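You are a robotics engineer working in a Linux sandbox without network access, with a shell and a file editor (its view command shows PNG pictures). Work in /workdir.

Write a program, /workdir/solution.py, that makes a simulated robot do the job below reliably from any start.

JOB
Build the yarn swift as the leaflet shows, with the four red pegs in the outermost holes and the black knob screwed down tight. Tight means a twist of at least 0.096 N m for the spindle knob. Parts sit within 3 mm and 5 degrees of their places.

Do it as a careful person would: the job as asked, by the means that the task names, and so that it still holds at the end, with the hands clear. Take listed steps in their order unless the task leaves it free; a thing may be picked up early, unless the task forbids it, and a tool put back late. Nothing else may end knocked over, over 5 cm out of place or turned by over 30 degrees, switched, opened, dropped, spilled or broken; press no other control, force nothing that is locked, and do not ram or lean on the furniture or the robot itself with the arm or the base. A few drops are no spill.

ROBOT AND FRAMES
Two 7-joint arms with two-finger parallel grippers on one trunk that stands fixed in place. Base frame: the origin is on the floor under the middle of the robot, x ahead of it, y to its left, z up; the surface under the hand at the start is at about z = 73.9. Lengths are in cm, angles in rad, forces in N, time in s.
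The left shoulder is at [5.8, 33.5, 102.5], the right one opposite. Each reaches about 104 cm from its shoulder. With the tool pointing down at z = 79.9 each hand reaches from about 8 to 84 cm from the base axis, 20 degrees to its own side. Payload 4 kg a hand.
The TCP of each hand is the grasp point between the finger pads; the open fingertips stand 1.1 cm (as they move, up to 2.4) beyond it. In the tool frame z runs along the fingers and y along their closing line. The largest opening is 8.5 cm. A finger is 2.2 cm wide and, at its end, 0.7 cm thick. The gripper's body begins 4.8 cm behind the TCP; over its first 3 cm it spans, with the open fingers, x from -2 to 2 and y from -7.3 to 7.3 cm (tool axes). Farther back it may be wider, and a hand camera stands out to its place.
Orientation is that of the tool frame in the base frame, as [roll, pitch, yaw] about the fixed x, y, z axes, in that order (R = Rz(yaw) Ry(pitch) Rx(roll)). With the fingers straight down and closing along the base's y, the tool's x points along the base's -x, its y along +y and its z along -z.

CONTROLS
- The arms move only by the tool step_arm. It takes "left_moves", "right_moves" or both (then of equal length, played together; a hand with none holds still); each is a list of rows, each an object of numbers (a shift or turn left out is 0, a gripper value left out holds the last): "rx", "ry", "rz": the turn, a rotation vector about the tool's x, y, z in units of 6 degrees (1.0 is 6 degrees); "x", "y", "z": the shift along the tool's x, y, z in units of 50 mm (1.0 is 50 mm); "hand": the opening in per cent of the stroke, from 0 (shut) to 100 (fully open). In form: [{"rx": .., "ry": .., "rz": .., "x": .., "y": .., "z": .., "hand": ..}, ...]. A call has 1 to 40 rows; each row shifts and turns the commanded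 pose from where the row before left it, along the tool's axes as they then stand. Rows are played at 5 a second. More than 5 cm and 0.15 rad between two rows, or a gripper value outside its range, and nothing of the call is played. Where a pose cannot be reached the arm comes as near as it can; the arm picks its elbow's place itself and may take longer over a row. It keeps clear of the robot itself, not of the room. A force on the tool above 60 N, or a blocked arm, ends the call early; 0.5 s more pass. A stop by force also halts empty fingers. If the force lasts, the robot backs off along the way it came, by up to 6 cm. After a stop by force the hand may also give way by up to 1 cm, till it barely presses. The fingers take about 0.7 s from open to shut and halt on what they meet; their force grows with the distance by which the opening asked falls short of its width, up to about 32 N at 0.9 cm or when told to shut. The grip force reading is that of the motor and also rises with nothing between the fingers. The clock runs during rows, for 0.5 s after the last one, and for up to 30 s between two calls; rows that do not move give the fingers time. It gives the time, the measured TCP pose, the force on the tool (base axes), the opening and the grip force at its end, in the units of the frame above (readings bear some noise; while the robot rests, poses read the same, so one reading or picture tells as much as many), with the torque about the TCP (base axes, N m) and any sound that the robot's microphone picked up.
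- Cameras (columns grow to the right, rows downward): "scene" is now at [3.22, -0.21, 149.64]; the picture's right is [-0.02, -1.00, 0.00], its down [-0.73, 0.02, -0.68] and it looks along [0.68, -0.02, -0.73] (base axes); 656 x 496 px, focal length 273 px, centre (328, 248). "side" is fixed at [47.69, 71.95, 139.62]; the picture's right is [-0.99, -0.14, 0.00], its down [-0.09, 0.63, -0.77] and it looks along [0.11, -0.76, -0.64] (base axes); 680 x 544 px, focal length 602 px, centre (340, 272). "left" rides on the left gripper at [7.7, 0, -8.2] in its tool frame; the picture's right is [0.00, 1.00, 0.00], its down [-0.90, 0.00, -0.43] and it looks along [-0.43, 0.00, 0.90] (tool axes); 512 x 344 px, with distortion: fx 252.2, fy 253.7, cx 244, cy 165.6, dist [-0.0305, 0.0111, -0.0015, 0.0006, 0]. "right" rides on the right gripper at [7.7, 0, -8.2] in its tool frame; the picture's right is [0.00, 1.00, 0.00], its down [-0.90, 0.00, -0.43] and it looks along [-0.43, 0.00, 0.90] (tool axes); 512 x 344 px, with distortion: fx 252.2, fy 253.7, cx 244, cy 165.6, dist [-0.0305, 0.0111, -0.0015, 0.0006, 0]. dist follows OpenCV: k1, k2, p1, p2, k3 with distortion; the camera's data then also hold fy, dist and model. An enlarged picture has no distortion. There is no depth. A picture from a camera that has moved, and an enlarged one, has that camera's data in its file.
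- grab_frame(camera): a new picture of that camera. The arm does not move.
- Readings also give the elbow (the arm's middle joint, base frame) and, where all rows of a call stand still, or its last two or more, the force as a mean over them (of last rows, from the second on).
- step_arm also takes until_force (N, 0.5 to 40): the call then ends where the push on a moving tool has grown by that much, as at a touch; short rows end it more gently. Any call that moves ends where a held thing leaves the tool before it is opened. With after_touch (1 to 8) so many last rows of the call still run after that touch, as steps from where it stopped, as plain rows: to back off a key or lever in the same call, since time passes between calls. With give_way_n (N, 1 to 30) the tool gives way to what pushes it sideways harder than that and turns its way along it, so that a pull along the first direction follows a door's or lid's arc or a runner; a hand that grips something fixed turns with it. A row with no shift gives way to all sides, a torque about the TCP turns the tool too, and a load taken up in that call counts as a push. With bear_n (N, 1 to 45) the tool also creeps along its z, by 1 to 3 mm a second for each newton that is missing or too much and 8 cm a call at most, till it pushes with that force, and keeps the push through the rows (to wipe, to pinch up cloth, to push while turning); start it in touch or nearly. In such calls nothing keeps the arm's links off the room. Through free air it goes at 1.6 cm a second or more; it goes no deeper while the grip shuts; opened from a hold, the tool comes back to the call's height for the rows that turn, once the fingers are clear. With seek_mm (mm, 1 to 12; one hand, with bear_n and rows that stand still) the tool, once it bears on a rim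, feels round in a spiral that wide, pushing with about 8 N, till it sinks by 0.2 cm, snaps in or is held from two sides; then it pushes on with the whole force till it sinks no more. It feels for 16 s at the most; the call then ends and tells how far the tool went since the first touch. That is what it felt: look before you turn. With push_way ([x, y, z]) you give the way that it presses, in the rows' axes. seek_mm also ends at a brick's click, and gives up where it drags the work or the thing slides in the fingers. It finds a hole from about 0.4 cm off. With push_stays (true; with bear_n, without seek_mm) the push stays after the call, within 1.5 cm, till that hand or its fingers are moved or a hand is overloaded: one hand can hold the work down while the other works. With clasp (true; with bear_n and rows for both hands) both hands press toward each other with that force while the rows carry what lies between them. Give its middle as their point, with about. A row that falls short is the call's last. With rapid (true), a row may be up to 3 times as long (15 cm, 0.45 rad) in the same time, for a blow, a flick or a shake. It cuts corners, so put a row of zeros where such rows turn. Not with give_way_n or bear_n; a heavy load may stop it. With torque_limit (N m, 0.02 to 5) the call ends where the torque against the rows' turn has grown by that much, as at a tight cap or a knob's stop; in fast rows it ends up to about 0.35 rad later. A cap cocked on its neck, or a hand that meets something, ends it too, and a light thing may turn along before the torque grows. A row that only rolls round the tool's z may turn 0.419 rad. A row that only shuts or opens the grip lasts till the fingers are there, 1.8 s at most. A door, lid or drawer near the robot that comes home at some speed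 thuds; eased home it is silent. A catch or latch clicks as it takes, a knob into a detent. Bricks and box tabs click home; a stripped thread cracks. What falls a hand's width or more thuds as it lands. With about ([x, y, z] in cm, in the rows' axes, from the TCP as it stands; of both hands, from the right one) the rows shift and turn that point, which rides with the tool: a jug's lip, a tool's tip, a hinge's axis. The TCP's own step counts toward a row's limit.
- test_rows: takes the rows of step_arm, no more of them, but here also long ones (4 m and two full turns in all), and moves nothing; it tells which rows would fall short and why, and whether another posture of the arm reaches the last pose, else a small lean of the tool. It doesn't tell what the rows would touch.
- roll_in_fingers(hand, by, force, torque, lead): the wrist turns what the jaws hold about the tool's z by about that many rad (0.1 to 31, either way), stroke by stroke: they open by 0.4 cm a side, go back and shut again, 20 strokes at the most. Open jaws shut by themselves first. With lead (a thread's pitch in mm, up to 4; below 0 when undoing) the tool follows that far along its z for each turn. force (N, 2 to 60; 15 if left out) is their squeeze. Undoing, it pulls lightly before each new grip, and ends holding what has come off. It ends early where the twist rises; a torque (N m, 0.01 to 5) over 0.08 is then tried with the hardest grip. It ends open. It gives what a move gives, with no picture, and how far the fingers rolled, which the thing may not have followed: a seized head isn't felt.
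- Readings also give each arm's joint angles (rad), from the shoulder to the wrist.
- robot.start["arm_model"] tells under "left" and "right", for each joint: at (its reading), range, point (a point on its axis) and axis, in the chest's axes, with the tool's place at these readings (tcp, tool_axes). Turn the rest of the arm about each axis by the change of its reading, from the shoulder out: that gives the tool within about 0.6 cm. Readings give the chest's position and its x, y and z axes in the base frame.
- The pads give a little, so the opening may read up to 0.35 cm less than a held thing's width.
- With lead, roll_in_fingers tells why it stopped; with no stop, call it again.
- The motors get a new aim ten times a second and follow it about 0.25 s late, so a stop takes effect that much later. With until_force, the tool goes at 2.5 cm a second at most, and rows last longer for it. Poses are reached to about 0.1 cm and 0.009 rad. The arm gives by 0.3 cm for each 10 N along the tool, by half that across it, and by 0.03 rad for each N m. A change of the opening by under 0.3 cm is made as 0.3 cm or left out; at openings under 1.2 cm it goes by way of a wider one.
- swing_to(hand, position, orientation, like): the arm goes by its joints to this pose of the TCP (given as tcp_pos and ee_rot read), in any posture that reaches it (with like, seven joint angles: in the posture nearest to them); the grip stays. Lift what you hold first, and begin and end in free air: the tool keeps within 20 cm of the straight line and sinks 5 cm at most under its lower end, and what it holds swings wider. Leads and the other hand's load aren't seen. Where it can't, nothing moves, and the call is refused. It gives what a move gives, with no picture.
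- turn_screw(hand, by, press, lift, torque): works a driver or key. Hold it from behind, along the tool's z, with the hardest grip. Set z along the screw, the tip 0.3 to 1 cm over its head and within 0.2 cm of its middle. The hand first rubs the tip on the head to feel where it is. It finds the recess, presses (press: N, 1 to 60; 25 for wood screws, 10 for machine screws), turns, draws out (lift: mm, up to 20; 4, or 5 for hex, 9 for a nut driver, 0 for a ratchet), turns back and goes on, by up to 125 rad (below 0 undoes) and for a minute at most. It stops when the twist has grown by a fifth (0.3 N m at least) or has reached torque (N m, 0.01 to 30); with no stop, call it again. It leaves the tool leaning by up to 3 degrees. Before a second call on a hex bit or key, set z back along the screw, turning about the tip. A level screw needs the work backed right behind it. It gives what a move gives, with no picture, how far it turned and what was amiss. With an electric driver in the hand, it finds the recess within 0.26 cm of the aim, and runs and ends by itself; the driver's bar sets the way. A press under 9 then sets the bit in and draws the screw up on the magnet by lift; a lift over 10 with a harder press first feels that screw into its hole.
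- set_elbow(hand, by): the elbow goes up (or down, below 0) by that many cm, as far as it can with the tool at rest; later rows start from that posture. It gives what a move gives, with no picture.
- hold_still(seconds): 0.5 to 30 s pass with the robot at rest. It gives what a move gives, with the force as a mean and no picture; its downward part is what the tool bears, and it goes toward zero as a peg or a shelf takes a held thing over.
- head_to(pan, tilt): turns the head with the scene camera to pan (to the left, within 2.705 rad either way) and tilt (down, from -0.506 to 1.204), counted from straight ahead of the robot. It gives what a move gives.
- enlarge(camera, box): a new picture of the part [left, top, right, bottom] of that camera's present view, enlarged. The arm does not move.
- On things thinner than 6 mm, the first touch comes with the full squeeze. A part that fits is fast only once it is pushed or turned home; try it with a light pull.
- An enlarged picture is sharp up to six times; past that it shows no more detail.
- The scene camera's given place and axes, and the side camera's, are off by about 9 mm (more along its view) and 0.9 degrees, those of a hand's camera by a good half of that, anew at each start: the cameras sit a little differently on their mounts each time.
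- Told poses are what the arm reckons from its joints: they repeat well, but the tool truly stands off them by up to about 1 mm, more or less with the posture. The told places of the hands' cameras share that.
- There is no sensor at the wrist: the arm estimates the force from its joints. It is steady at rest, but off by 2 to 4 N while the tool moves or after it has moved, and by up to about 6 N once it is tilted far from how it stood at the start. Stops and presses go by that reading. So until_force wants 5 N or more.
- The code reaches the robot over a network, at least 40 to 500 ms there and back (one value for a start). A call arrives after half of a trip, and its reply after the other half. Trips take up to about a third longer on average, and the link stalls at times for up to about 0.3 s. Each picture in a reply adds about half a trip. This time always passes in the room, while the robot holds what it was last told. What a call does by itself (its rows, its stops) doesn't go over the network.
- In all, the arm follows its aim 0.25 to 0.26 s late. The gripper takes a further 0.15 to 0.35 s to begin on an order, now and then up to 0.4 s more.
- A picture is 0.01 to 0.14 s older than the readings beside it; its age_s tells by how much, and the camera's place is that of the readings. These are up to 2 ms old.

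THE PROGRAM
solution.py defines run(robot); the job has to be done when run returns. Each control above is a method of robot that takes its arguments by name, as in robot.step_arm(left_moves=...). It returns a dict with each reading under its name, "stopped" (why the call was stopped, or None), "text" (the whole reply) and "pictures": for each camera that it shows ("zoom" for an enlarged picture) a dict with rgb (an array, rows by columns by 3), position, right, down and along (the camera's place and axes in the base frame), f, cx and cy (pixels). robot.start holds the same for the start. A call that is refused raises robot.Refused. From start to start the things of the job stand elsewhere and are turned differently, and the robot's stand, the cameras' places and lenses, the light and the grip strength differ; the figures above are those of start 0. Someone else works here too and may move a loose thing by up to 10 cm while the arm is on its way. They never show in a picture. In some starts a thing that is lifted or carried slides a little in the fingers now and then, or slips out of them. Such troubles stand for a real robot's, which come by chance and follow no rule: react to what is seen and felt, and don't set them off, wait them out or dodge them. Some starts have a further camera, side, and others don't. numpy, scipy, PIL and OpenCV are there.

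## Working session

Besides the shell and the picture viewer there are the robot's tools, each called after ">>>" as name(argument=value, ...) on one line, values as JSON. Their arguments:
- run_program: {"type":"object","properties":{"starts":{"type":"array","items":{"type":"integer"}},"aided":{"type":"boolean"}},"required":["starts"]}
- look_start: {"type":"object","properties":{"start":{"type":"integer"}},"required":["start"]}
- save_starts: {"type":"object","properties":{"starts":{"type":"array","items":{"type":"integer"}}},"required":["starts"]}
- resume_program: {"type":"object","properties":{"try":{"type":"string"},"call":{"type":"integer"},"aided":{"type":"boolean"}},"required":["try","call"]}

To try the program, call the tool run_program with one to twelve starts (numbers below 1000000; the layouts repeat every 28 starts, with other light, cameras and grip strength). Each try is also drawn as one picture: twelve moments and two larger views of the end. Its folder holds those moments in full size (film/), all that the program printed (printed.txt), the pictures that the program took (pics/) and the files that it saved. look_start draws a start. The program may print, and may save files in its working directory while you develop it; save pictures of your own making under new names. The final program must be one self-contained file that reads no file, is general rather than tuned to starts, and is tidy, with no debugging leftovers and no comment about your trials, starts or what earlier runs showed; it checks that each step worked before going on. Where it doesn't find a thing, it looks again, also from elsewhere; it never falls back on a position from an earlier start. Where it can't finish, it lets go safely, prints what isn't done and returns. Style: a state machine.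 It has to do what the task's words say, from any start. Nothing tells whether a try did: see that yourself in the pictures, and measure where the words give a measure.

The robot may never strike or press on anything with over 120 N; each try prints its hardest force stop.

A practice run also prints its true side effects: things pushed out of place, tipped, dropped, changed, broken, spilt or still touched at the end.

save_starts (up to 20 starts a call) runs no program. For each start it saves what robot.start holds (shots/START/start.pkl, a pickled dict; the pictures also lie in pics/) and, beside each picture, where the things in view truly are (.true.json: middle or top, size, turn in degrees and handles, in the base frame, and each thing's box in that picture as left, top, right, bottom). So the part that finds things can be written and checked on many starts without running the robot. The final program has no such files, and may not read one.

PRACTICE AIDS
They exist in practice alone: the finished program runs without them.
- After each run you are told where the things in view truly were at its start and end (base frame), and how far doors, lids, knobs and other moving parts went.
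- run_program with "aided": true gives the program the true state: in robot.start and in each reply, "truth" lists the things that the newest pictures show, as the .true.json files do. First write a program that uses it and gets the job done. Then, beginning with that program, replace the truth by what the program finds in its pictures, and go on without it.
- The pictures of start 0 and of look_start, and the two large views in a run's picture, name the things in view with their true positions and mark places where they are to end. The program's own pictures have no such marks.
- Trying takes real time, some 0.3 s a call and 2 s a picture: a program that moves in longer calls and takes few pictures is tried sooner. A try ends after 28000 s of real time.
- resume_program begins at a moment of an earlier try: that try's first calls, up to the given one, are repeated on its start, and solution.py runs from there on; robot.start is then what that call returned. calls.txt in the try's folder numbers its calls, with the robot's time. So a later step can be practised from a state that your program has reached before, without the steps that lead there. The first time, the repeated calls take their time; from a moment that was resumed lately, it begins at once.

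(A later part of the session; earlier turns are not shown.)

```bash
cd /workdir && cat src/d_calib.py src/e_find.py src/f_arm.py
```

```text
# ---------------------------------------------------------------- calibration

def calibrate_hand(camera, seen, bar):
    """Sets the camera's error so that the edges seen in its views agree on the bar.

    Returns the bar with its true scale; its quality is the worst view's agreement.
    """
    found = np.concatenate([edges.found for edges in seen])

    def adjusted(change):
        camera.error = pose(change[:3], turn(change[3:6]))
        there = bar.moved(change[6:9], turn(UP * change[9]), bar.place)
        there.scale = bar.scale * (1 + change[10])
        return there

    change = np.zeros(11)
    for ease in (60, 20, 6, 2):
        def errors(trial):
            there = adjusted(trial)
            return np.concatenate([edges.errors(there) for edges in seen]) / ease, found * 0.04 * ease ** 2

        change = solve(errors, [0.4, 0.4, 0.8] + [0.5 * DEG] * 3 + [2, 2, 2, 3 * DEG, 0.04], change)
    result = adjusted(change)
    result.quality = float(min(np.mean(abs(edges.errors(result)[edges.found]) < 4) for edges in seen))
    return result


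def calibrate_head(view, sightings, bars):
    """Sets the camera's error so that the bars, as it saw them, come to lie where the hands measured them."""
    pixels = view.project(np.vstack([sighting.world(Bar.holes) for sighting in sightings]))
    holes = np.vstack([bar.world(Bar.holes * np.sign(np.cos(bar.heading - sighting.heading) * np.r_[1, 0, 0] + UP))
                       for bar, sighting in zip(bars, sightings)])

    def errors(change):
        frame = view.told @ pose(change[:3], turn(change[3:]))
        miss = (view.project(holes, frame) - pixels) * view.depth(holes)[:, None] / view.focal
        return miss.ravel() / ease, ease ** 2 * 30

    change = None
    for ease in (3, 0.3):
        change = solve(errors, [0.6, 0.6, 1.2] + [0.6 * DEG] * 3, change)
    view.camera.error = pose(change[:3], turn(change[3:]))


# ---------------------------------------------------------------- the work place

CELL = 0.25  # cm a pixel in views from above
RIM_HEIGHT, RIM_WIDTH, TRAY_FLOOR = 0.45, 0.9, 0.6
BEHIND_TRAY = 15  # the hands keep within this of the tray's far side, clear of the leaflet

# Log of red over green, of blue over green and of brightness, each against the mat's: middle and spread.
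COLOURS = {
    "mat": ((0, 0, 0), (0.08, 0.09, 0.5)),
    "foot": ((0.38, -0.18, 0.65), (0.17, 0.2, 0.35)),
    "pale": ((0.38, -0.16, 0.7), (0.17, 0.2, 0.35)),
    "dark": ((0.42, 0.0, 0.0), (0.2, 0.2, 0.35)),
    "collar": ((0.12, 0.22, 0.9), (0.14, 0.2, 0.4)),
    "knob": ((0.15, 0.24, -0.3), (0.14, 0.15, 0.7)),
    "peg": ((1.3, 0, -0.2), (0.42, 9, 0.9)),
}


def tones(rgb):
    logs = np.log(rgb + 6)
    return np.stack([logs[..., 0] - logs[..., 1], logs[..., 2] - logs[..., 1], np.log(rgb.mean(-1) + 6)], -1)


def likeness(against_mat, kind):
    middle, spread = COLOURS[kind]
    return np.exp(-0.5 * length((against_mat - middle) / spread) ** 2).astype(np.float32)


def plan_grid(centre, heading, half, cell=CELL):
    """Places on a level rectangle, as a picture whose columns run along `heading`."""
    along, across = np.meshgrid(*[cell * np.arange(-int(size / cell), int(size / cell) + 1) for size in half],
                                indexing="ij")
    return centre + along[..., None] * level(heading) + across[..., None] * level(heading + np.pi / 2)


class Tray:
    """The green mat: its middle, the heading of its short side and its half sizes."""

    def __init__(self, view, height):
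        grid = plan_grid((65, 0, height), 0, (40, 70))
        seen = tones(view.sample(view.project(grid)))
        red, blue = seen[..., 0], seen[..., 1]
        green = (red < 0.08) & (blue > -0.5) & (blue < -0.08) & (red + blue < -0.16)
        for _ in range(2):
            green = cv2.morphologyEx(green.astype(np.uint8), cv2.MORPH_OPEN, np.ones((3, 3)))
            count, labels, stats, _ = cv2.connectedComponentsWithStats(green)
            if count < 2:
                raise Setback("the tray is not in sight")
            mat = labels == 1 + stats[1:, cv2.CC_STAT_AREA].argmax()
            green = likeness(seen - np.median(seen[mat], axis=0), "mat") > 0.15
        corners = cv2.boxPoints(cv2.minAreaRect(grid[mat][:, :2].astype(np.float32)))
        short, long = sorted(np.diff(corners[:3], axis=0), key=length)
        self.centre = np.r_[corners.mean(0), height]
        self.heading = nearest(bearing(short), 0, np.pi)
        self.half = np.array([length(short), length(long)]) / 2
        if not (11 < self.half[0] < 19 and 33 < self.half[1] < 48):
            raise Setback("the tray is not in sight")

    def grid(self, beyond, cell=CELL):
        return plan_grid(self.centre, self.heading, self.half + beyond, cell)

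    def margin(self, points):
        """How far inside the rim the points lie."""
        return (self.half - abs((points - self.centre) @ turn(UP * self.heading))[..., :2]).min(-1)

    def floor(self, points):
        """The height of the mat, the rim or the table under the points."""
        margin = self.margin(points)
        return self.centre[2] + np.where(margin > 0, 0, np.where(margin > -RIM_WIDTH, RIM_HEIGHT, -TRAY_FLOOR))


class Obstacles:
    """The tray and things on it, as upright columns to keep clear of."""

    def __init__(self, tray, things):
        rows = np.array([column for thing in things for column in thing.columns()]).reshape(-1, 6)
        self.tray, self.starts, self.runs = tray, rows[:, :2], rows[:, 2:4] - rows[:, :2]
        self.radii, self.tops = rows[:, 4], rows[:, 5]

    def beside(self, points):
        """How far each point lies outside each column, seen from above."""
        offsets = points[:, None, :2] - self.starts
        shares = np.clip((offsets * self.runs).sum(2) / np.maximum(length(self.runs) ** 2, 1e-9), 0, 1)
        return length(offsets - shares[..., None] * self.runs) - self.radii

    def room(self, points):
        """The least gap between the points and the columns, with some allowance for sideways errors."""
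        behind = self.tray.half[0] + BEHIND_TRAY - ((points - self.tray.centre) @ level(self.tray.heading)).max()
        return np.maximum(self.beside(points) - 0.25, points[:, 2:] - self.tops).min(initial=behind)

    def ground(self, points, margin=0.0):
        """The height of the highest thing under each point, or within `margin` of it."""
        return np.maximum(self.tray.floor(points), ((self.beside(points) < margin) * self.tops).max(1, initial=0))

    def rise(self, points, margin):
        """How far the points have to go up to clear everything by `margin`."""
        return max(0.0, (self.ground(points, margin) + margin - points[:, 2]).max())


# ---------------------------------------------------------------- finding things

SURE = 0.6  # the share of a part's outline that has to show

# Length, width and height of the patch that each thing makes.
PATCHES = {"foot": (14, 14, 2), "pale": (42, 3.2, 1.5), "dark": (42, 3.2, 1.5),
           "collar": (3.2, 3.2, 1), "knob": (3.2, 3.2, 1.7), "peg": (7, 1.6, 0.9)}
LOOK_ALIKES = {"peg": "peg", "knob": "dark"}


def patches(kind, view, tray, known, count):
    """Middles and headings of the likeliest patches of the kind's colour and size, apart from known things."""
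    long, wide, height = PATCHES[kind]
    mat = tray.grid(-2, 2.0).reshape(-1, 3)
    mat = mat[view.shows(mat, known)]
    if len(mat) < 10:
        return []
    image = likeness(tones(view.rgb) - np.median(tones(view.sample(view.project(mat)[None]))[0], axis=0), kind)
    for part in known:
        for corners in (part.world(solid.corners) for solid in part.solids):
            if LOOK_ALIKES.get(kind) == part.kind and view.depth(corners).min() > 3:
                cv2.fillConvexPoly(image, cv2.convexHull(view.project(corners).round().astype(np.int32)), 0)
    grid = tray.grid(15) + UP * height
    above = view.sample(view.project(grid), np.pad(image[1:-1, 1:-1], 1))
    offsets = plan_grid(np.zeros(3), tray.heading, [long / 2 + 1.75] * 2)
    headings = np.arange(0, np.pi, wide / long / 2) if long > wide else np.zeros(1)
    scores = []
    for heading in headings:
        along, across = abs(offsets @ level(heading)), abs(offsets @ level(heading + np.pi / 2))
        outside = np.hypot(np.maximum(along - (long - wide) / 2, 0), across) - wide / 2
        inner, outer = outside < -0.2, (outside > 0.4) & (outside < 1.5)
        scores.append(cv2.filter2D(above, -1, (inner / inner.sum() - outer / outer.sum()).astype(np.float32)))
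    score, way = np.max(scores, axis=0), np.argmax(scores, axis=0)
    found = []
    while len(found) < count and score.max() > 0.12:
        peak = np.unravel_index(score.argmax(), score.shape)
        found.append((grid[peak], headings[way[peak]]))
        along, across = (abs((grid - grid[peak]) @ level(found[-1][1] + quarter)) for quarter in (0, np.pi / 2))
        score[(along < 0.7 * long) & (across < wide)] = 0
    return found


def attitudes(kind, heading):
    """The ways in which a kind of thing may rest, the usual one first: its axes and the height of its middle."""
    def tipped(towards, angle=90):
        return turn(UP * towards) @ turn([0, angle * DEG, 0])

    if kind == "collar":
        return [(np.eye(3), COLLAR_HEIGHT / 2)] + [(tipped(step * 30 * DEG), 1.63) for step in range(6)]
    if kind == "knob":
        return ([(tipped(0, angle), KNOB_HEIGHT / 2) for angle in (0, 180)]
                + [(tipped(step * 30 * DEG, 82), 1.5) for step in range(12)])
    if kind == "peg":
        return [(np.eye(3), PEG_HEIGHT / 2 + 0.1), (tipped(heading), 0.88), (tipped(heading + np.pi), 0.88)]
    return [(np.eye(3), SPINDLE_TOP / 2)] if kind == "foot" else [(tipped(heading, 0), BAR_HEIGHT / 2)]


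def settle(part, views, shift, hidden_by, height=0.3):
    """Fits a part that rests somewhere near where it is thought to be."""
    spread = (shift, shift, height)
    if isinstance(part, Bar):
        tilt = np.array([3 * height, 3 * height, 3 * shift]) * DEG
        return fit(part, views, spread, tilt, part.pose[:3, :3], hidden_by=hidden_by)
    if abs(part.axis[2]) > 0.99:
        return fit(part, views, spread, hidden_by=hidden_by)
    return fit(part, views, spread, (0, 5 * DEG, 10 * DEG), turn(UP * bearing(part.axis)), hidden_by=hidden_by)


def fit_whole_bar(bar, view, shift, axes):
    """Fits a bar that may be a hole or more out of place along its length."""
    step = (HOLE_PLACES[1] - HOLE_PLACES[0]) * bar.pose[:3, 0]
    bar = fit(bar, [view], shift, [1.2 * DEG] * 3, axes)
    others = [fit(bar.moved(side * step), [view], [0.4] * 3, [0.5 * DEG] * 3) for side in (-1, 1)]
    return max([bar, *others], key=lambda part: part.quality)


def identify(kind, patch, view, tray, scale, known):
    """The best fitting part at a patch, resting on the first surface along that line of sight."""
    spot, heading = patch
    ground = Obstacles(tray, [thing for thing in known if thing.kind in ("foot", "pale", "dark")]).ground
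    best = None
    for axes, height in attitudes(kind, heading):
        part = new_part(kind, pose(axes=axes), scale)
        seen_at = PATCHES[kind][2] if kind == "foot" else height * scale
        for base in sorted({*ground(line(spot, view.on_plane(view.project(spot), spot[2] + 10), 1.0))}):
            middle = view.on_plane(view.project(spot), base + seen_at)
            if abs(ground(middle[None], 0.5)[0] - base) < 1.1:
                there = part.moved(middle + UP * (height * scale - seen_at) - part.middle)
                there = settle(there, [view], 0.7, known, 1.2 if isinstance(part, Bar) else 0.4)
                there.quality -= 0.06 * (not there.upright)
                best = there if best is None or there.quality > best.quality else best
        if best and best.quality > 0.72:
            break
    return best


def search(camera, whole, kind, tray, scale, known, doubted=()):
    """A thing of this kind that the camera sees apart from the known ones, or None."""
    found = patches(kind, whole, tray, known, 3)
    for patch in sorted(found, key=lambda patch: any(length((patch[0] - spot)[:2]) < 3 for spot in doubted)):
        long, wide, _ = PATCHES[kind]
        ends = patch[0] + np.outer((-1, 1), level(patch[1])) * (long - wide) / 2
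        view = camera.look(np.vstack([around(end, wide / 2 + 1.5) for end in ends]))
        part = identify(kind, patch, view, tray, scale, known)
        if part and part.quality > SURE - 0.05:
            return part
    return None


# ---------------------------------------------------------------- the arms

class Stance(NamedTuple):
    """A pose of the tool with its fingers closing along a level line."""
    place: np.ndarray
    heading: float
    lean: float

    @property
    def tool(self):
        return pose(self.place, tool_axes(self.heading, self.lean))

    def shifted(self, by):
        return self._replace(place=self.place + by)

    def at_least(self, height):
        return self.shifted(UP * max(0, height - self.place[2]))

    def way_to(self, goal, step, swing):
        turned = np.hypot(goal.heading - self.heading, goal.lean - self.lean)
        count = int(max(length(goal.place - self.place) / step, turned / swing)) + 1
        return [Stance(*(a + (b - a) * k / count for a, b in zip(self, goal))) for k in range(1, count + 1)]


class Arm:
    """One arm with its camera; `load` is the part that it holds, posed in the tool's frame."""
    REACH, HAND_LENGTH, ROLL = 71.0, 31.0, 130 * DEG

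    def __init__(self, robot, side):
        self.robot, self.side, self.sign = robot, side, 1 if side == "left" else -1
        self.shoulder = np.array([6.0, 33.3 * self.sign, 102.5])
        self.rest = Stance(np.array([30.0, 55.0 * self.sign, 105.0]), np.pi + self.sign * 20 * DEG, 0.0)
        self.camera, self.mount, self.load = Camera(robot, side), None, None
        self.read(robot.start)

    def read(self, reply):
        place, angles, self.opening, joints = (np.array(reply[f"{self.side}_{name}"], float)
                                               for name in ("tcp_pos", "ee_rot", "width", "joint angles"))
        self.tool = pose(place, Rotation.from_euler("xyz", angles).as_matrix())
        heading = nearest(bearing(self.tool[:3, 1]) - np.pi / 2, self.inward(place) - self.sign * joints[6])
        self.stance = Stance(place, heading, np.arcsin(self.tool[:3, 2] @ level(heading)))
        self.mount = seen_from(self.tool, self.camera.told) if self.mount is None else self.mount
        self.camera.told = self.tool @ self.mount
        self.camera.hidden_by = [Fingers(self.tool, self.opening)]
        return reply

    @property
    def held(self):
        return self.load.at(self.tool @ self.load.pose)

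    def span(self, point):
        return length((point - self.shoulder)[..., :2])

    def inward(self, point):
        """The heading at which the wrist's roll is in the middle of its range."""
        return bearing(point - self.shoulder) + np.pi

    def standing(self, place, heading, lean):
        return Stance(place, nearest(heading, self.inward(place)), lean)

    def stretch(self, stance):
        return length(stance.place - self.HAND_LENGTH * stance.tool[:3, 2] - self.shoulder)

    def reaches(self, stance, rise=8.0):
        return (abs(stance.heading - self.inward(stance.place)) < self.ROLL
                and self.stretch(stance) > 28 and self.stretch(stance.shifted(UP * rise)) < self.REACH)

    def rows(self, stances, step, swing):
        rows, tool = [], self.tool
        for start, end in zip((self.stance, *stances), stances):
            for stance in start.way_to(end, step, swing):
                change, tool = seen_from(tool, stance.tool), stance.tool
                values = np.r_[change[:3, 3] / 5, turn_vector(change[:3, :3]) / (6 * DEG)]
                rows.append(dict(zip(("x", "y", "z", "rx", "ry", "rz"), values.tolist())))
        return rows

    def can_pass(self, *stances):
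        reply = self.robot.test_rows(**{f"{self.side}_moves": self.rows(stances, 12, 0.5)[:40]})
        return "every row is in reach" in reply["text"]

    def play(self, rows, **options):
        return self.read(self.robot.step_arm(**{f"{self.side}_moves": rows}, **options))["stopped"]

    def move(self, *stances, step=3.0, touch=None):
        """Goes through the stances in straight lines; with `touch` (N) it may stop short at a contact."""
        rows = self.rows(stances, step, 0.13)
        for first in range(0, len(rows), 40):
            stopped = self.play(rows[first:first + 40], **({"until_force": touch} if touch else {}))
            self.check_load()
            if stopped and touch:
                return
            if stopped:
                raise Setback(f"the {self.side} arm was stopped: {stopped}")
        if length(self.stance.place - stances[-1].place) > 1.2:
            raise Setback(f"the {self.side} arm fell short")

    def grip(self, opening):
        self.play([{"hand": 100 * opening / 8.5}])

    def holds(self):
        return abs(self.opening - GRIPS[self.load.kind][1] * self.load.scale) < 0.5

    def check_load(self):
        if self.load and not self.holds():
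            raise Setback(f"the {self.load.kind} is not in the hand")

    def wait(self, seconds):
        self.read(self.robot.hold_still(seconds=seconds))
```

```bash
cd /workdir && cat src/g_plan.py; cat dev/debug.py dev/replay.py dev/h.py dev/mk.sh
```

```text
# ---------------------------------------------------------------- planning

LEANS = np.array([0, -8, -15, -22, -28, -34]) * DEG
TIPPING_LEANS = np.arange(-55, 36, 5) * DEG  # for a part that has to be tipped over on the way


def opening_for(part):
    return GRIPS[part.kind][1] * part.scale + 1.5


def tipping(axis, heading):
    """The angle by which an axis leans from the upright toward the heading."""
    return np.arctan2(axis @ level(heading), axis[2])


class Planner:
    """Chooses how an arm takes a part and how it sets it down, among obstacles."""

    def __init__(self, obstacles, part):
        self.obstacles, self.part = obstacles, part
        self.hand = gripper_skin(opening_for(part))

    def strain(self, arm, stance, coming_from):
        """The cost of a stance; infinite where it is out of reach or the open hand has no room."""
        if not (arm.reaches(stance) and -56 * DEG < stance.lean < 37 * DEG):
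            return np.inf
        room = self.obstacles.room(carried(stance.tool, self.hand))
        easy_lean = -15 * DEG if self.part.kind == "peg" else 0
        return np.inf if room < 0.05 else (
            ((stance.lean - easy_lean) / (20 * DEG)) ** 2 + 3 * max(0, 1.2 - room) ** 2
            + ((stance.heading - arm.inward(stance.place)) / (90 * DEG)) ** 2
            + 0.5 * min(abs(stance.heading - coming_from), 0.5))

    def grasp(self, arm, heading, lean, goal):
        """The stance that takes the part with the fingertips clear of the ground here and at the goal."""
        part, axes = self.part, tool_axes(heading, lean)
        height, width, bite = np.array(GRIPS[part.kind]) * part.scale
        aside = BAR_GRIP * np.sign(part.pose[:3, 0] @ level(heading)) if isinstance(part, Bar) else 0
        point = carried(part.pose, (aside, 0, height))
        pads = point + np.outer((-0.5, 0.5), axes[:, 1]) * opening_for(part)
        depth = point[2] - max(part.shape[:, 2].min(), *self.obstacles.tray.floor(pads)) - 0.2
        if depth < 0.1 + 0.45 * abs(np.sin(2 * lean)):
            return None
        bite = min(bite, (depth - PAD * abs(np.sin(lean))) / np.cos(lean))
        if goal.upright and not part.upright:
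            last_lean = min(abs(lean + tipping(part.axis, heading)), 1.0)
            bite = min(bite, (height - 0.2 - PAD * np.sin(last_lean)) / np.cos(last_lean))
        return arm.standing(point + axes[:, 2] * (bite - fingertip(width)), heading, lean)

    @staticmethod
    def placing(arm, load, goal, heading):
        """The stance near this heading in which the load comes to stand as the goal does."""
        lean = nearest(np.arctan2(-load.axis[0], -load.axis[2]) - tipping(goal.axis, heading), 0)
        if isinstance(load, Bar):
            held = load.at(pose(axes=tool_axes(heading, lean)) @ load.pose)
            heading += nearest(goal.heading - held.heading, 0, np.pi)
        return arm.standing(goal.place - tool_axes(heading, lean) @ load.place, heading, lean)

    def placings(self, arm, load, goal, coming_from):
        """The possible placings with their costs, the best first."""
        stances = (self.placing(arm, load, goal, heading) for heading in goal.headings())
        costs = ((self.strain(arm, stance, coming_from), stance) for stance in stances)
        return sorted((entry for entry in costs if entry[0] < np.inf), key=lambda entry: entry[0])

    def transfers(self, arms, goal):
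        """The possible ways to bring the part to the goal, as (cost, arm, grasp, placing), the best first."""
        found = []
        tipped = abs(self.part.axis[2] - goal.axis[2]) > 0.3
        for arm, lean in itertools.product(arms, TIPPING_LEANS if tipped else LEANS):
            grasps = filter(None, (self.grasp(arm, heading, lean, goal) for heading in self.part.headings()))
            costs = [(self.strain(arm, grasp, arm.stance.heading), grasp) for grasp in grasps]
            for cost, grasp in sorted(costs, key=lambda entry: entry[0])[:2]:
                if cost < np.inf:
                    load = self.part.at(seen_from(grasp.tool, self.part.pose))
                    cost += 0.5 * (length(arm.stance.place - grasp.place) > 20)
                    found += [(cost + more, arm, grasp, placing)
                              for more, placing in self.placings(arm, load, goal, grasp.heading)[:1]]
        return sorted(found, key=lambda entry: entry[0])


def free_spots(tray, things, radius, cell):
    """Places on the mat with this much room round them."""
    spots = tray.grid(-radius, cell).reshape(-1, 3)
    return spots[Obstacles(tray, things).beside(spots).min(1) > radius]


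def best_cross(arms, tray, spot, scale, things):
    """The cost and heading of the best way for the pale arm to lie on a spindle at this spot."""
    loose = [thing for thing in things if thing.kind not in ("foot", "collar", "pale")]
    beside_pale = Obstacles(tray, loose).beside
    beside_dark = Obstacles(tray, [thing for thing in loose if thing.kind != "dark"]).beside
    pegs = np.array([thing.place for thing in things if thing.kind == "peg"])
    pegger = min(arms, key=lambda arm: arm.span(pegs).sum())
    costs = {}
    for heading in np.arange(0, np.pi, 5 * DEG):
        ways = level(heading), level(heading + np.pi / 2)
        ends = np.array([[spot - way * scale * BAR_LENGTH / 2, spot + way * scale * BAR_LENGTH / 2] for way in ways])
        gaps = np.array([beside(line(*pair, 1.0)).min() for beside, pair in zip((beside_pale, beside_dark), ends)])
        holes = spot + (ends.reshape(4, 3) - spot) * 2 * HOLE_PLACES[-1] / BAR_LENGTH
        costs[heading] = (25 * np.sum(np.maximum(0, 5.5 - gaps) ** 2) + 1000 * (gaps.min() < 2.2)
                          + np.sum(np.maximum(0, pegger.span(holes) - 72) ** 2)
                          + np.sum(np.maximum(0, -tray.margin(holes)) ** 2))
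    return min(zip(costs.values(), costs))


def best_spot(arms, tray, foot, things):
    """Where the foot should stand, so that every part can be brought there and the knob screwed from above."""
    def cost(spot):
        if min(arm.span(spot) for arm in arms) > 67:
            return np.inf
        spans = [min(max(arm.span(spot), arm.span(thing.place)) for arm in arms)
                 for thing in things if thing.kind in ("collar", "knob", "dark")]
        moving = length((spot - foot.place)[:2])
        return (best_cross(arms, tray, spot, foot.scale, things)[0] + np.sum(np.maximum(0, np.array(spans) - 72) ** 2)
                + (moving > 0) * (250 + 5 * moving))

    return min([foot.place, *free_spots(tray, things, FOOT_RADIUS * foot.scale + 1.2, 1.5)], key=cost)


# ================================================================ DEV ONLY
import pickle, time
np.set_printoptions(precision=2, suppress=True, linewidth=200)
class Rec:
    def __init__(s, robot):
        s.r, s.start, s.Refused, s.log, s.truth, s.t = robot, robot.start, robot.Refused, [], robot.start.get('truth', []), 0
        s.keep('start', {}, robot.start)
    def keep(s, name, kw, reply):
        q = dict(reply)
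        q['pictures'] = {k: {**{a: b for a, b in p.items() if a != 'rgb'}, 'png': cv2.imencode('.png', p['rgb'])[1]} for k, p in reply.get('pictures', {}).items()}
        s.log.append((name, kw, q))
    def __getattr__(s, name):
        def call(**kw):
            reply = getattr(s.r, name)(**kw)
            s.keep(name, kw, reply); s.t = reply.get('time_s', s.t)
            if reply.get('pictures'): s.truth = reply.get('truth', [])
            n = len(s.log) - 1
            if name == 'test_rows':
                if 'every row' not in reply['text']: print(f'   [{n}] test_rows:', reply['text'][:200].replace('\n', ' / '))
            elif reply.get('stopped') or 'heard' in reply.get('text', '') or name == 'roll_in_fingers':
                side = 'left' if 'left_moves' in kw or kw.get('hand') == 'left' else 'right'
                print(f'   [{n}] {name} t={s.t}', reply.get('stopped'), [l for l in reply['text'].split('\n') if l.startswith(('heard', 'fingers rolled'))], reply.get(side + '_tcp_pos'), reply.get(side + '_wrist_force'), reply.get(side + '_width'))
            return reply
        return call
REC = None
FITS = []
_fit = fit
def fit(part, views, *a, **k):
    r = _fit(part, views, *a, **k)
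    import sys
    who = sys._getframe(1).f_code.co_name
    if who == 'settle': who = sys._getframe(2).f_code.co_name
    ts = [t for t in REC.truth if part.kind in t['name']]
    out = ''
    if ts:
        t = min(ts, key=lambda t: length(r.middle - t['centre']))
        out = f'err {r.middle - t["centre"]} tilt {np.degrees(np.arccos(min(1, r.axis[2]))):.1f}/{t["tilt"]}'
        if isinstance(r, Bar): out += f' dyaw {np.degrees(nearest(r.heading - t["yaw"] * DEG, 0, np.pi)):.1f}'
    hid = k.get('hidden_by', a[4] if len(a) > 4 else ())
    FITS.append((len(REC.log) - 1, who, part, r, views, hid, views[0].camera.error) if KEEP else None)
    if who not in ('identify', 'fit_whole_bar') or r.quality > 0.55:
        print(f'   [{len(REC.log) - 1}] #{len(FITS) - 1} {who} {views[0].camera.name[0]} {part.kind} q{r.quality:.2f} moved {r.middle - part.middle} {out}')
    return r
KEEP = False
def traced(name):
    f = getattr(Builder, name)
    def g(self, *a):
        if name.upper() in State.__members__: print(f'[{len(REC.log) - 1}] t={REC.t} {name.upper()} {self.name} {self.arm.side}' + (f' spot {self.spot.place} axis {self.spot.axis}' if self.spot else ''))
        r = f(self, *a)
        if name == 'best_grasp': print(f'   grasp {r[0].side} {r[1].place} h{np.degrees(r[1].heading - r[0].inward(r[1].place)):.0f} l{np.degrees(r[1].lean):.0f}')
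        if name == 'best_placing': print(f'   placing {r.place} h{np.degrees(r.heading - self.arm.inward(r.place)):.0f} l{np.degrees(r.lean):.0f}')
        if name == 'measure': d = self.arm.held.place - self.mouth(); print(f'   => load-mouth {d} w {self.arm.opening}')
        if name == 'calibrate_arm': print(f'   => q{r.quality:.2f} scale {r.scale:.3f} err {a[0].camera.error[:3, 3]} {np.degrees(turn_vector(a[0].camera.error[:3, :3]))}', [(round(t['size'][0] / 42, 3), r.middle - t['centre']) for t in REC.truth if r.kind in t['name']])
        if name == 'knob_height': print(f'   => knob height {r:.2f}')
        return r
    setattr(Builder, name, g)
for _n in [s.name.lower() for s in State if s.name != 'END'] + ['best_grasp', 'best_placing', 'measure', 'calibrate_arm', 'knob_height']: traced(_n)
def run(robot):
    global REC, B
    REC = Rec(robot)
    try:
        B = Builder(REC); B.run()
    except Exception:
        import traceback; traceback.print_exc(file=__import__('sys').stdout)
    finally:
        if not KEEP: pickle.dump(REC.log, open('log.pkl', 'wb'))
_print = print
LINES = []
def print(*a, file=None, **k):
    LINES.append(' '.join(str(x) for x in a))
    if KEEP or not LINES[-1].startswith((' ', '[')): _print(*a, **k)
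    else: open('trace.txt', 'a').write(LINES[-1] + '\n'); return
    if not KEEP: open('trace.txt', 'a').write(LINES[-1] + '\n')
"""exec me, then replay(run): reruns the present source on a recorded try; FITS holds every fit"""
exec(open('/workdir/dev/h.py').read())
exec(compile(open('/workdir/dev/debug.py').read(),'/workdir/dev/debug.py','exec'))
class Diverged(BaseException): pass
def load(run_):
    L=pickle.load(open(glob.glob(f'/workdir/runs/{run_}*/log.pkl')[0],'rb'))
    for _,_,q in L:
        for p in q.get('pictures',{}).values(): p['rgb']=cv2.imdecode(p['png'],1)
    return L
class Replay:
    class Refused(Exception): pass
    def __init__(s,L,upto): s.L,s.i,s.start,s.upto=L,0,L[0][2],upto
    def __getattr__(s,name):
        def call(**kw):
            s.i+=1
            if s.i>=len(s.L) or s.i>s.upto or s.L[s.i][0]!=name: raise Diverged(f'{s.i} {name}')
            return s.L[s.i][2]
        return call
def replay(run_,upto=1e9,quiet=True):
    global KEEP; KEEP=True; FITS.clear(); L=load(run_)
    import io,contextlib
    try:
        with contextlib.redirect_stdout(io.StringIO() if quiet else sys.stdout): run(Replay(L,upto))
    except Diverged as d: print('stopped at',d)
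    return L
def show(ids,cols=4,W=490):
    ims=[];lb=[]
    for i in ids:
        n,who,p,r,vs,hid,vs[0].camera.error=FITS[i]
        for v in vs: ims.append(draw(v,[r],hid)); lb.append(f'#{i} [{n}] {who} {r.kind} q{r.quality:.2f}')
    mont(ims,cols,W=W,labels=lb)
if len(sys.argv)>2 and sys.argv[0].endswith('replay.py'):
    ids=[int(x) for x in sys.argv[3:]]; replay(sys.argv[1],int(sys.argv[2]),quiet=bool(ids))
    if ids: show(ids)
import sys,glob,os,pickle,time,json; sys.path.insert(0,'/workdir/dev')
from lg import *
src=''.join(open(f).read() for f in sorted(glob.glob('/workdir/src/[a-y]_*.py')))
open('/workdir/dev/_all.py','w').write(src)
exec(compile(src,'/workdir/dev/_all.py','exec'))
def tr(e,k): return [t for t in e['truth'] if k in t['name']]
def tscale(L):
    return [t for e in L for t in e['truth'] if 'arm' in t['name']][0]['size'][0]/42
def tpart(t,k,s):
    c=np.array(t['centre']); c[2]-=t['size'][2]/2
    return new_part(k,pose(c,turn(UP*t['yaw']*DEG)),s)
def draw(view,parts,hidden_by=(),g=0.8,k=1):
    im=(255*(np.clip(view.rgb,0,255)/255)**g).astype(np.uint8)
    if k!=1: im=cv2.resize(im,None,fx=k,fy=k)
    for p in parts:
        E=Edges(p,view,hidden_by)
        if not len(E.points): continue
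        E.match(0.06); ok=E.found&(abs(E.errors(p))<2)
        for (u,v),o in zip((E.pixels+.5)*k-.5,ok): cv2.circle(im,(int(round(u*16)),int(round(v*16))),12,(0,255,0) if o else (255,0,255),-1,cv2.LINE_AA,4)
    return im
RUNS=sorted([r.split('/')[-1] for r in glob.glob('/workdir/runs/01[02]_*')], key=lambda s:int(s.split('start')[1]))
def shot_truth(s):
    T={}
    for f in glob.glob(f'/workdir/shots/{s}/pics/*.true.json'):
        for t in json.load(open(f))['things']: T[t['name'],tuple(t['centre'])]=t
    return dict(truth=list(T.values()))
#!/bin/sh
# mk.sh [dev [extra files]] : builds solution.py
cd /workdir; cat src/[a-y]_*.py > solution.py
if [ "$1" = dev ]; then shift; cat dev/debug.py "$@" >> solution.py; fi
python3 -m py_compile solution.py && wc -l solution.py
```

```bash
cd /workdir && sed -n 1,260p src/h_job.py
```

```text
# ---------------------------------------------------------------- the job

class Seat(NamedTuple):
    """Where a part goes: on which part, where in that part's frame, and how far in from the first touch."""
    base: str
    place: tuple
    depth: float


def on_spindle(height):
    return Seat("foot", (0, 0, height), SPINDLE_TOP - height)


def in_hole(bar, side):
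    return Seat(bar, (side * HOLE_PLACES[-1], 0, BAR_HEIGHT - TENON), TENON)


SEATS = {  # in the leaflet's order
    "collar": on_spindle(FOOT_HEIGHT),
    "pale": on_spindle(FOOT_HEIGHT + COLLAR_HEIGHT),
    "dark": on_spindle(FOOT_HEIGHT + COLLAR_HEIGHT),
    "knob": on_spindle(SPINDLE_TOP - 0.5),
    "peg 1": in_hole("pale", -1), "peg 2": in_hole("pale", 1),
    "peg 3": in_hole("dark", -1), "peg 4": in_hole("dark", 1),
}
NAMES = ("foot", *SEATS)
MAT_HEIGHT = 74.5  # a first guess, until the hand cameras have measured it
KNOB_TORQUE, THREAD_PITCH, THREAD_LENGTH = 0.15, 1.25, 0.8
MOST_SETBACKS = 12


class State(enum.Enum):
    CALIBRATE, SURVEY, CHOOSE, FETCH, PLACE, VERIFY, TIGHTEN, INSPECT, RECOVER, END = range(10)


class Builder:
    """The state machine: each state is the method of its name, which returns the next state."""

    def __init__(self, robot):
        self.robot, self.head = robot, Camera(robot, "scene")
        self.arms = [Arm(robot, "left"), Arm(robot, "right")]
        self.tray, self.scale, self.calibrated = None, 1.0, False
        self.parts, self.stands = {}, []  # what lies or stands about, as last seen
        self.doubted = []  # places at which a close look found nothing
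        self.seated, self.tight, self.cross_heading = set(), False, 0.0
        self.arm, self.name = self.arms[0], "foot"  # the hand at work and its part
        self.spot = None  # that part's goal on the mat, if it is not to go on its seat yet

    def run(self):
        state, setbacks = State.CALIBRATE, 0
        while state is not State.END and setbacks <= MOST_SETBACKS:
            try:
                state = getattr(self, state.name.lower())()
            except (Setback, self.robot.Refused) as trouble:
                print(f"{state.name.lower()}: {trouble}")
                state, setbacks = State.RECOVER, setbacks + 1
        self.stand_down()
        undone = [f"seating the {name}" for name in SEATS if name not in self.seated]
        undone += [] if self.tight else ["tightening the knob"]
        print("Not done: " + ", ".join(undone) if undone else "The yarn swift is built.")

    # ------------------------------------------------------------ states

    def calibrate(self):
        """Measures the cameras' errors, the kit's scale and the mat's height on the two arms of the kit."""
        self.rest()
        self.robot.head_to(pan=0.0, tilt=0.85)
        self.head.error, self.scale = np.eye(4), 1.0
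        whole = self.head.look()
        self.tray = Tray(whole, MAT_HEIGHT)
        rough = [bar.at(pose(whole.on_plane(whole.project(bar.place), MAT_HEIGHT), turn(UP * bar.heading)))
                 for bar in self.bars_from_afar(whole)]
        bars = [self.calibrate_arm(arm, bar) for arm, bar in zip(self.arms, rough)]
        self.scale, height = np.mean([(bar.scale, bar.place[2]) for bar in bars], axis=0)
        self.rest()
        whole = self.head.look()
        calibrate_head(whole, self.bars_from_afar(whole), bars)
        self.tray = Tray(whole, height)
        self.parts = {bar.kind: new_part(bar.kind, bar.pose, self.scale) for bar in bars}
        self.calibrated = True
        return State.SURVEY

    def survey(self):
        """Looks for the parts that are missing: with the head, then with the hands from above the tray."""
        self.rest()
        self.look_for_missing(self.head)
        across = self.tray.half[1] * level(self.tray.heading + np.pi / 2)
        for arm, side in itertools.product(self.arms, (0.15, 0.75)):
            if self.missing() and self.aim(arm, self.tray.centre + arm.sign * side * across, 0, -25 * DEG, 38):
                self.look_for_missing(arm.camera)
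        if self.missing():
            raise Setback("not found: " + ", ".join(self.missing()))
        self.stands = self.stands or [new_part("stand", part.pose, self.scale) for part in self.parts.values()
                                      if part.kind == "peg" and part.upright]
        return State.CHOOSE

    def choose(self):
        """Settles the next step, in the leaflet's order."""
        if self.missing():
            return State.SURVEY
        foot, self.spot = self.parts["foot"], None
        if not self.seated:
            spot = best_spot(self.arms, self.tray, foot, self.things("foot"))
            if length(spot - foot.place) > 1:
                self.name, self.spot = "foot", foot.at(pose(spot))
                return State.FETCH
        waiting = [name for name in SEATS if name not in self.seated]
        if "knob" in self.seated and not self.tight:
            return State.TIGHTEN
        if not waiting:
            return State.INSPECT
        self.name = waiting[0]
        if self.name == "pale":
            self.cross_heading = best_cross(self.arms, self.tray, foot.place, self.scale, self.things())[1]
        if self.parts[self.name].kind == "peg":
            self.pair_peg_and_hole(waiting)
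        if not self.transfers(self.name, self.goal()):
            self.spot = self.stopover()
        return State.FETCH

    def fetch(self):
        """Goes over the part, looks until it is seen to keep still, and takes it."""
        for _ in range(6):
            before = self.parts[self.name]
            self.arm, grasp = self.best_grasp()
            if abs(self.arm.opening - opening_for(before)) > 0.3:
                self.arm.grip(opening_for(before))
            self.travel(self.arm, grasp.shifted(UP * 7))
            part = self.sight()
            heading = min(part.headings(), key=lambda heading: abs(nearest(heading - grasp.heading, 0)))
            if length(part.middle - before.middle) < 0.3 and abs(nearest(heading - grasp.heading, 0)) < 0.2:
                break
        else:
            raise Setback(f"the {self.name} does not keep still")
        arm = self.arm
        grasp = self.planner(self.name).grasp(arm, heading, grasp.lean, self.goal()) or grasp
        arm.move(grasp.at_least(arm.stance.place[2] - 1), grasp, step=0.5, touch=12)
        if length(arm.stance.place - grasp.place) > 0.5:
            raise Setback(f"the hand met something above the {self.name}")
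        arm.grip(0)
        arm.load = part.at(seen_from(grasp.tool, self.parts.pop(self.name).pose))
        arm.check_load()
        return State.PLACE

    def place(self):
        """Carries the load to its goal, sets it in or down, and lets go."""
        arm, tried = self.arm, []
        if self.spot:
            stance = self.best_placing(tried)
            self.travel(arm, stance)
            arm.move(stance, step=0.5, touch=8)
        else:
            while not self.insert(self.best_placing(tried)):
                tried.append(arm.stance.heading)
                if len(tried) == 3:
                    raise Setback(f"the {self.name} does not go in")
        self.let_go(arm)
        return State.VERIFY

    def verify(self):
        """Rises off the part and looks whether it sits where it should."""
        self.travel(self.arm, self.arm.stance.shifted(UP * 7))
        if self.spot:
            self.sight()
        elif self.is_seated(self.arm.camera):
            self.seated.add(self.name)
        else:
            self.sight()
            raise Setback(f"the {self.name} is not seated")
        return State.CHOOSE

    def tighten(self):
        """Screws the knob down until the twist rises, and looks whether it went down."""
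        self.name, self.spot = "knob", None
        self.arm = arm = min(self.arms, key=lambda arm: arm.span(self.goal().place))
        self.rest(but=arm)
        arm.grip(opening_for(self.goal()))
        heading = arm.inward(self.goal().place)
        self.travel(arm, self.planner("knob").grasp(arm, heading, 0, self.goal()).shifted(UP * 5))
        start = self.knob_height()
        grasp = self.planner("knob").grasp(arm, heading, 0, self.goal())
        arm.move(grasp.at_least(arm.stance.place[2] - 1), grasp, step=0.5, touch=12)
        for _ in range(5):
            stopped = arm.read(self.robot.roll_in_fingers(hand=arm.side, by=31, force=15, torque=KNOB_TORQUE,
                                                          lead=THREAD_PITCH))["stopped"]
            if stopped:
                break
        self.travel(arm, grasp.shifted(UP * 5))
        if start - self.knob_height() < THREAD_LENGTH / 2 or "twist" not in (stopped or ""):
            raise Setback("the knob is not tight")
        self.tight = True
        return State.CHOOSE

    def inspect(self):
        """With the hands clear, looks whether the pegs still stand in their holes."""
        self.rest()
        for self.name in [name for name in SEATS if self.parts[name].kind == "peg"]:
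            peg = self.parts[self.name]
            if settle(peg, [self.head.look(peg.shape)], 0.6, self.things(self.name)).quality > SURE:
                continue
            self.seated.remove(self.name)
            self.arm, grasp = self.best_grasp()
            self.travel(self.arm, grasp.shifted(UP * 3))
            self.verify()
            self.rest()
        return State.END

    def recover(self):
        """After a setback: sets a load down, or notes its loss, and begins anew from what is seen."""
        arm = self.arm
        arm.wait(1.5)
        if arm.load and arm.holds():
            self.spot = next((spot for spot in self.spots(arm.held, arm.held.place) if self.placings(spot)), None)
            return State.PLACE if self.spot else State.END
        if arm.load:
            over_seat = not self.spot and length((arm.held.place - self.goal().place)[:2]) < 1.5
            self.let_go(arm)
            if over_seat:
                return State.VERIFY
            del self.parts[self.name]
        return State.CHOOSE if self.calibrated else State.CALIBRATE

    def stand_down(self):
        """Sets down whatever is still held and takes the hands clear."""
        try:
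            if self.arm.load and self.arm.holds():
                self.arm.move(self.arm.stance.shifted(UP * (self.tray.centre[2] - self.arm.held.shape[:, 2].min())),
                              step=0.5, touch=8)
            if self.arm.load:
                self.let_go(self.arm)
            self.rest()
        except (Setback, self.robot.Refused) as trouble:
            print(f"The hands may not be clear: {trouble}")

    # ------------------------------------------------------------ what is known

    def missing(self):
        return [name for name in NAMES if name not in self.parts]

    def things(self, but=None):
        return [part for name, part in self.parts.items() if name != but] + self.stands

    def goal(self, name=None):
        """The part at work, posed where it is to go."""
        if self.spot:
            return self.spot
        name = name or self.name
        seat, heading = SEATS[name], self.cross_heading + (name == "dark") * np.pi / 2
        return new_part(name.split()[0], pose(self.parts[seat.base].world(seat.place), turn(UP * heading)), self.scale)

    # ------------------------------------------------------------ choosing

    def planner(self, name):
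        return Planner(Obstacles(self.tray, self.things(name)), self.parts.get(name) or self.arm.load)

    def transfers(self, name, goal):
        return self.planner(name).transfers(self.arms, goal)
```

```bash
cd /workdir && sed -n 260,510p src/h_job.py
```

```text
    def placings(self, goal):
        return self.planner(self.name).placings(self.arm, self.arm.load, goal, self.arm.stance.heading)

    def best_grasp(self):
        for _, arm, grasp, placing in self.transfers(self.name, self.goal())[:8]:
            self.rest(but=arm)
            if arm.can_pass(grasp.shifted(UP * 7), grasp, placing.shifted(UP * 6), placing):
                return arm, grasp
        raise Setback(f"no hand can take the {self.name} where it is to go")

    def best_placing(self, tried):
        """The best stance for setting the load down, if possible with a heading that was not yet tried."""
        stances = [stance for _, stance in self.placings(self.goal())]
        for stance in sorted(stances, key=lambda stance: sum(abs(stance.heading - old) < 0.6 for old in tried))[:8]:
            if self.arm.can_pass(stance.shifted(UP * 6), stance):
                return stance
        raise Setback(f"the hand cannot set the {self.name} down")

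    def pair_peg_and_hole(self, waiting):
        """Takes the farthest hole first, so that the hand never reaches over a peg, and the easiest peg for it."""
        arm = min(self.arms, key=lambda arm: arm.span(self.parts[waiting[0]].place))
        self.name = max(waiting, key=lambda name: arm.span(self.goal(name).place))
        costs = {name: [way[0] for way in self.transfers(name, self.goal())] + [np.inf] for name in waiting}
        peg = min(waiting, key=lambda name: costs[name][0])
        self.parts[self.name], self.parts[peg] = self.parts[peg], self.parts[self.name]

    def spots(self, part, near):
        """The part as it might rest on free places of the mat, the nearest places first."""
        things = self.things(self.name)
        places = free_spots(self.tray, things, FOOT_RADIUS + 0.5 if part.kind == "foot" else 4.5, 3.0)
        if isinstance(part, Bar):
            ways = [(turn(UP * (self.tray.heading + np.pi / 2)), BAR_HEIGHT / 2)]
        else:
            ways = [way for heading in np.arange(0, np.pi, 45 * DEG) for way in attitudes(part.kind, heading)]
            ways = ways[:14] if part.kind != "peg" else ways
        for place in sorted(places, key=lambda place: length(place - near))[:12]:
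            for axes, height in ways:
                spot = part.at(pose(place + (UP * height - axes[:, 2] * part.height / 2) * self.scale, axes))
                if Obstacles(self.tray, things).beside(spot.shape).min() > 1 and self.tray.margin(spot.shape).min() > 0.5:
                    yield spot

    def stopover(self):
        """A place and attitude on the mat by way of which the part can be brought to its seat."""
        part, goal = self.parts[self.name], self.goal()
        obstacles = Obstacles(self.tray, self.things(self.name))
        for spot in self.spots(part, (part.place + goal.place) / 2):
            if Planner(obstacles, spot).transfers(self.arms, goal) and self.transfers(self.name, spot):
                return spot
        raise Setback(f"there is no way to bring the {self.name} to its seat")

    # ------------------------------------------------------------ moving

    def travel(self, arm, goal):
        """Goes up, across and down, no higher than things on the way require; stays clear above the goal."""
        hand = np.vstack([gripper_skin(arm.opening)] + ([arm.load.shape] if arm.load else []))
        margin = 1.2 if isinstance(arm.load, Turned) else 2.2
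        obstacles = Obstacles(self.tray, self.things()) if self.calibrated else None

        def clear_height(stance):
            rise = obstacles.rise(carried(stance.tool, hand), margin) if obstacles else 0
            return stance.place[2] + rise if rise else 0

        height = max(map(clear_height, [arm.stance, *arm.stance.way_to(goal, 1.5, 0.07)]))
        for stance in (arm.stance.at_least(height), goal.at_least(height), goal.at_least(clear_height(goal))):
            if length(np.subtract(stance.tool, arm.tool)).max() > 0.1:
                arm.move(stance, step=2.5 if arm.load else 4.0)

    def rest(self, but=None):
        for arm in self.arms:
            if arm is not but and length(arm.stance.place - arm.rest.place) > 3:
                arm.move(arm.stance.at_least((self.tray.centre[2] if self.tray else MAT_HEIGHT) + 19))
                arm.move(arm.rest, step=4.0)

    def let_go(self, arm):
        self.parts[self.name], arm.load = arm.held, None
        arm.grip(opening_for(self.parts[self.name]) - 0.4)

    def aim(self, arm, point, swing, lean, distance):
        """Points the hand's camera at a point from well above all parts; False if the arm cannot."""
        heading = arm.inward(point) + swing
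        place = point - tool_axes(heading, lean) @ carried(arm.mount, UP * distance)
        stance = arm.standing(place, heading, lean).at_least(self.tray.centre[2] + (19 if self.seated else 13))
        self.rest(but=arm)
        if not (arm.reaches(stance, 0) and arm.can_pass(stance)):
            return False
        arm.move(stance, step=4.0)
        return True

    def insert(self, stance):
        """Lines the load up over its seat by sight and lowers it in; False if it stands on the rim instead."""
        arm, depth = self.arm, SEATS[self.name].depth * self.scale

        def at_depth(entered):
            return Planner.placing(arm, arm.load, self.goal(), stance.heading).shifted(UP * (depth - entered))

        self.travel(arm, at_depth(-1.2).shifted(3.5 * level(stance.heading)))
        self.measure()
        self.travel(arm, at_depth(-1.2))
        for _ in range(4):
            arm.move(at_depth(-1.0), at_depth(-0.4), step=0.5)
            self.measure()
            if length((at_depth(0).place - arm.stance.place)[:2]) < 0.1:
                break
        arm.move(at_depth(-0.2), at_depth(min(0.6, depth)), step=0.3, touch=8)
        self.measure()
        if at_depth(0.25).place[2] < arm.stance.place[2]:
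            arm.move(arm.stance.shifted(UP * 1.5), step=0.5)
            return False
        lowest = arm.stance._replace(place=np.r_[arm.stance.place[:2],
                                                 at_depth(0.9 if arm.load.kind == "peg" else depth).place[2]])
        for _ in range(3):
            if arm.stance.place[2] - lowest.place[2] > 0.15:
                arm.move(lowest, step=0.5, touch=8)
        return True

    # ------------------------------------------------------------ looking

    def bars_from_afar(self, whole):
        """The two bars as they fit the uncalibrated head's pictures, from left to right."""
        bars = []
        for kind in ("pale", "dark"):
            for middle, heading in patches(kind, whole, self.tray, [], 3):
                bar = Bar(kind, pose(middle - UP * PATCHES[kind][2], turn(UP * heading)), self.scale)
                view = self.head.look(bar.shape)
                bar = fit_whole_bar(bar, view, (0.7, 0.7, 2.5), view.frame[:3, :3])
                if bar.quality > SURE:
                    bars.append(bar)
                    break
            else:
                raise Setback(f"the {kind} arm is not in sight")
        return sorted(bars, key=lambda bar: -bar.place[1])

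    def calibrate_arm(self, arm, rough):
        """Looks at a bar from several sides, which gives the camera's error and the bar's place and scale."""
        arm.camera.error = np.eye(4)
        self.aim(arm, rough.middle, nearest(rough.heading + np.pi / 2 - arm.inward(rough.middle), 0, np.pi),
                 -20 * DEG, 38)
        view = arm.camera.look()
        first = fit_whole_bar(rough, view, (0.8, 1.5, 1.3), rough.pose[:3, :3])
        if first.quality < SURE:
            raise Setback(f"the {rough.kind} arm is not where it was")
        seen = [Edges(first, view, ()).match(0.06)]
        bar = first = first.at(pose(first.place, turn(UP * first.heading)))
        end = min(Bar.holes[[1, 4]], key=lambda hole: abs(arm.span(bar.world(hole)) - 45))
        for point, swing, lean in ((end, 0, -35), (end, -100, 0), (end, 0, 12), (end, 100, 0), (end * 0, 0, -15)):
            if self.aim(arm, bar.world(point), swing * DEG, lean * DEG, 23):
                view = arm.camera.look(around(bar.world(point), 5))
                sighting = fit(bar, [view], (0.8, 0.8, 1), np.array([0.7, 0.7, 1.5]) * DEG, about=bar.world(point))
                if sighting.quality > SURE:
                    seen.append(Edges(sighting, view, ()).match(0.06))
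                    bar = calibrate_hand(arm.camera, seen, first)
        if len(seen) < 5 or bar.quality < 0.7:
            raise Setback(f"the {arm.side} camera's views of the {bar.kind} arm do not agree")
        return bar

    def look_for_missing(self, camera):
        whole = camera.look()
        for name in self.missing():
            part = search(camera, whole, name.split()[0], self.tray, self.scale, self.things(), self.doubted)
            if part:
                self.parts[name] = part

    def sight(self):
        """Measures the part at work from where the hand stands, and follows it if it was moved."""
        camera, others = self.arm.camera, self.things(self.name)
        part = self.parts.pop(self.name)
        views = [camera.look(), camera.look(np.vstack([part.world(part.focus), around(part.middle, 3)]))]
        seen = settle(part, views, 0.6, others, 0.5)
        if seen.quality < SURE:
            seen = search(camera, views[0], part.kind, self.tray, self.scale, others)
        if not seen:
            self.doubted.append(part.middle)
            raise Setback(f"the {self.name} is not where it was")
        self.parts[self.name] = seen
        return seen

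    def measure(self):
        """Measures the load and the part that it is to go on, in the same pictures."""
        arm, held = self.arm, self.arm.held
        views = [arm.camera.look(), arm.camera.look(np.vstack([held.world(held.focus), around(self.mouth(), 2)]))]
        for play in (1, 3):
            seen = fit(held, views, (0.25 * play, 0.1, 0.3 * play), np.array([0.5, 4 * play, 0.7]) * DEG,
                       arm.tool[:3, :3], arm.stance.place, self.things())
            if seen.quality > SURE:
                arm.load = seen.at(seen_from(arm.tool, seen.pose))
                return self.measure_base(views, seen)
        raise Setback(f"the {self.name} is not seen in the hand")

    def mouth(self):
        return self.goal().place + UP * SEATS[self.name].depth * self.scale

    def measure_base(self, views, part):
        """Measures what the part at work goes on; what is seated follows the foot and the turning cross."""
        base = SEATS[self.name].base
        for name in [base] + ["pale"] * (self.name == "dark"):
            old, others = self.parts[name], [part] + [thing for thing in self.things(self.name) if thing is not self.parts[name]]
            for play in (1, 6):
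                if name == "foot":
                    new = fit(old, views, (0.4 * play, 0.4 * play, 0.25), hidden_by=others)
                else:
                    new = fit(old, views, [0.3] * 3, np.array([1, 1.2, 2.5 * play]) * DEG, old.pose[:3, :3], None, others)
                if new.quality > SURE:
                    break
            else:
                raise Setback(f"the {name} is not seen clearly")
            spin = 0 if name == "foot" else nearest(new.heading - old.heading, 0)
            for other in self.seated:
                self.parts[other] = self.parts[other].moved((new.place - old.place) * (name == "foot"),
                                                            turn(UP * spin), old.place)
            self.parts[name] = new
            if "pale" in self.seated:
                self.cross_heading = self.parts["pale"].heading

    def is_seated(self, camera):
        goal = self.goal()
        views = [camera.look(), camera.look(np.vstack([goal.world(goal.focus), around(self.mouth(), 2)]))]
        self.measure_base(views, goal)
        goal = self.goal()
        seen = settle(goal, views, 0.3, self.things(self.name), 0.4)
        if seen.quality > SURE:
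            self.parts[self.name] = seen
        miss = seen.place - goal.place
        return seen.quality > SURE and length(miss[:2]) < 0.35 and abs(miss[2]) < 0.4

    def knob_height(self):
        """Measures the knob on the spindle: how high it stands over the foot."""
        knob, camera = self.parts["knob"], self.arm.camera
        views = [camera.look(), camera.look(around(knob.middle, 3))]
        self.measure_base(views, knob)
        seen = settle(self.parts["knob"], views, 0.2, self.things("knob"), 0.6)
        if seen.quality < SURE:
            self.seated.remove("knob")
            del self.parts["knob"]
            raise Setback("the knob is not on the spindle")
        foot = self.parts["foot"]
        self.parts["knob"] = seen.at(pose(np.r_[foot.place[:2], seen.place[2]]))
        return seen.place[2] - foot.place[2]


def run(robot):
    Builder(robot).run()
```

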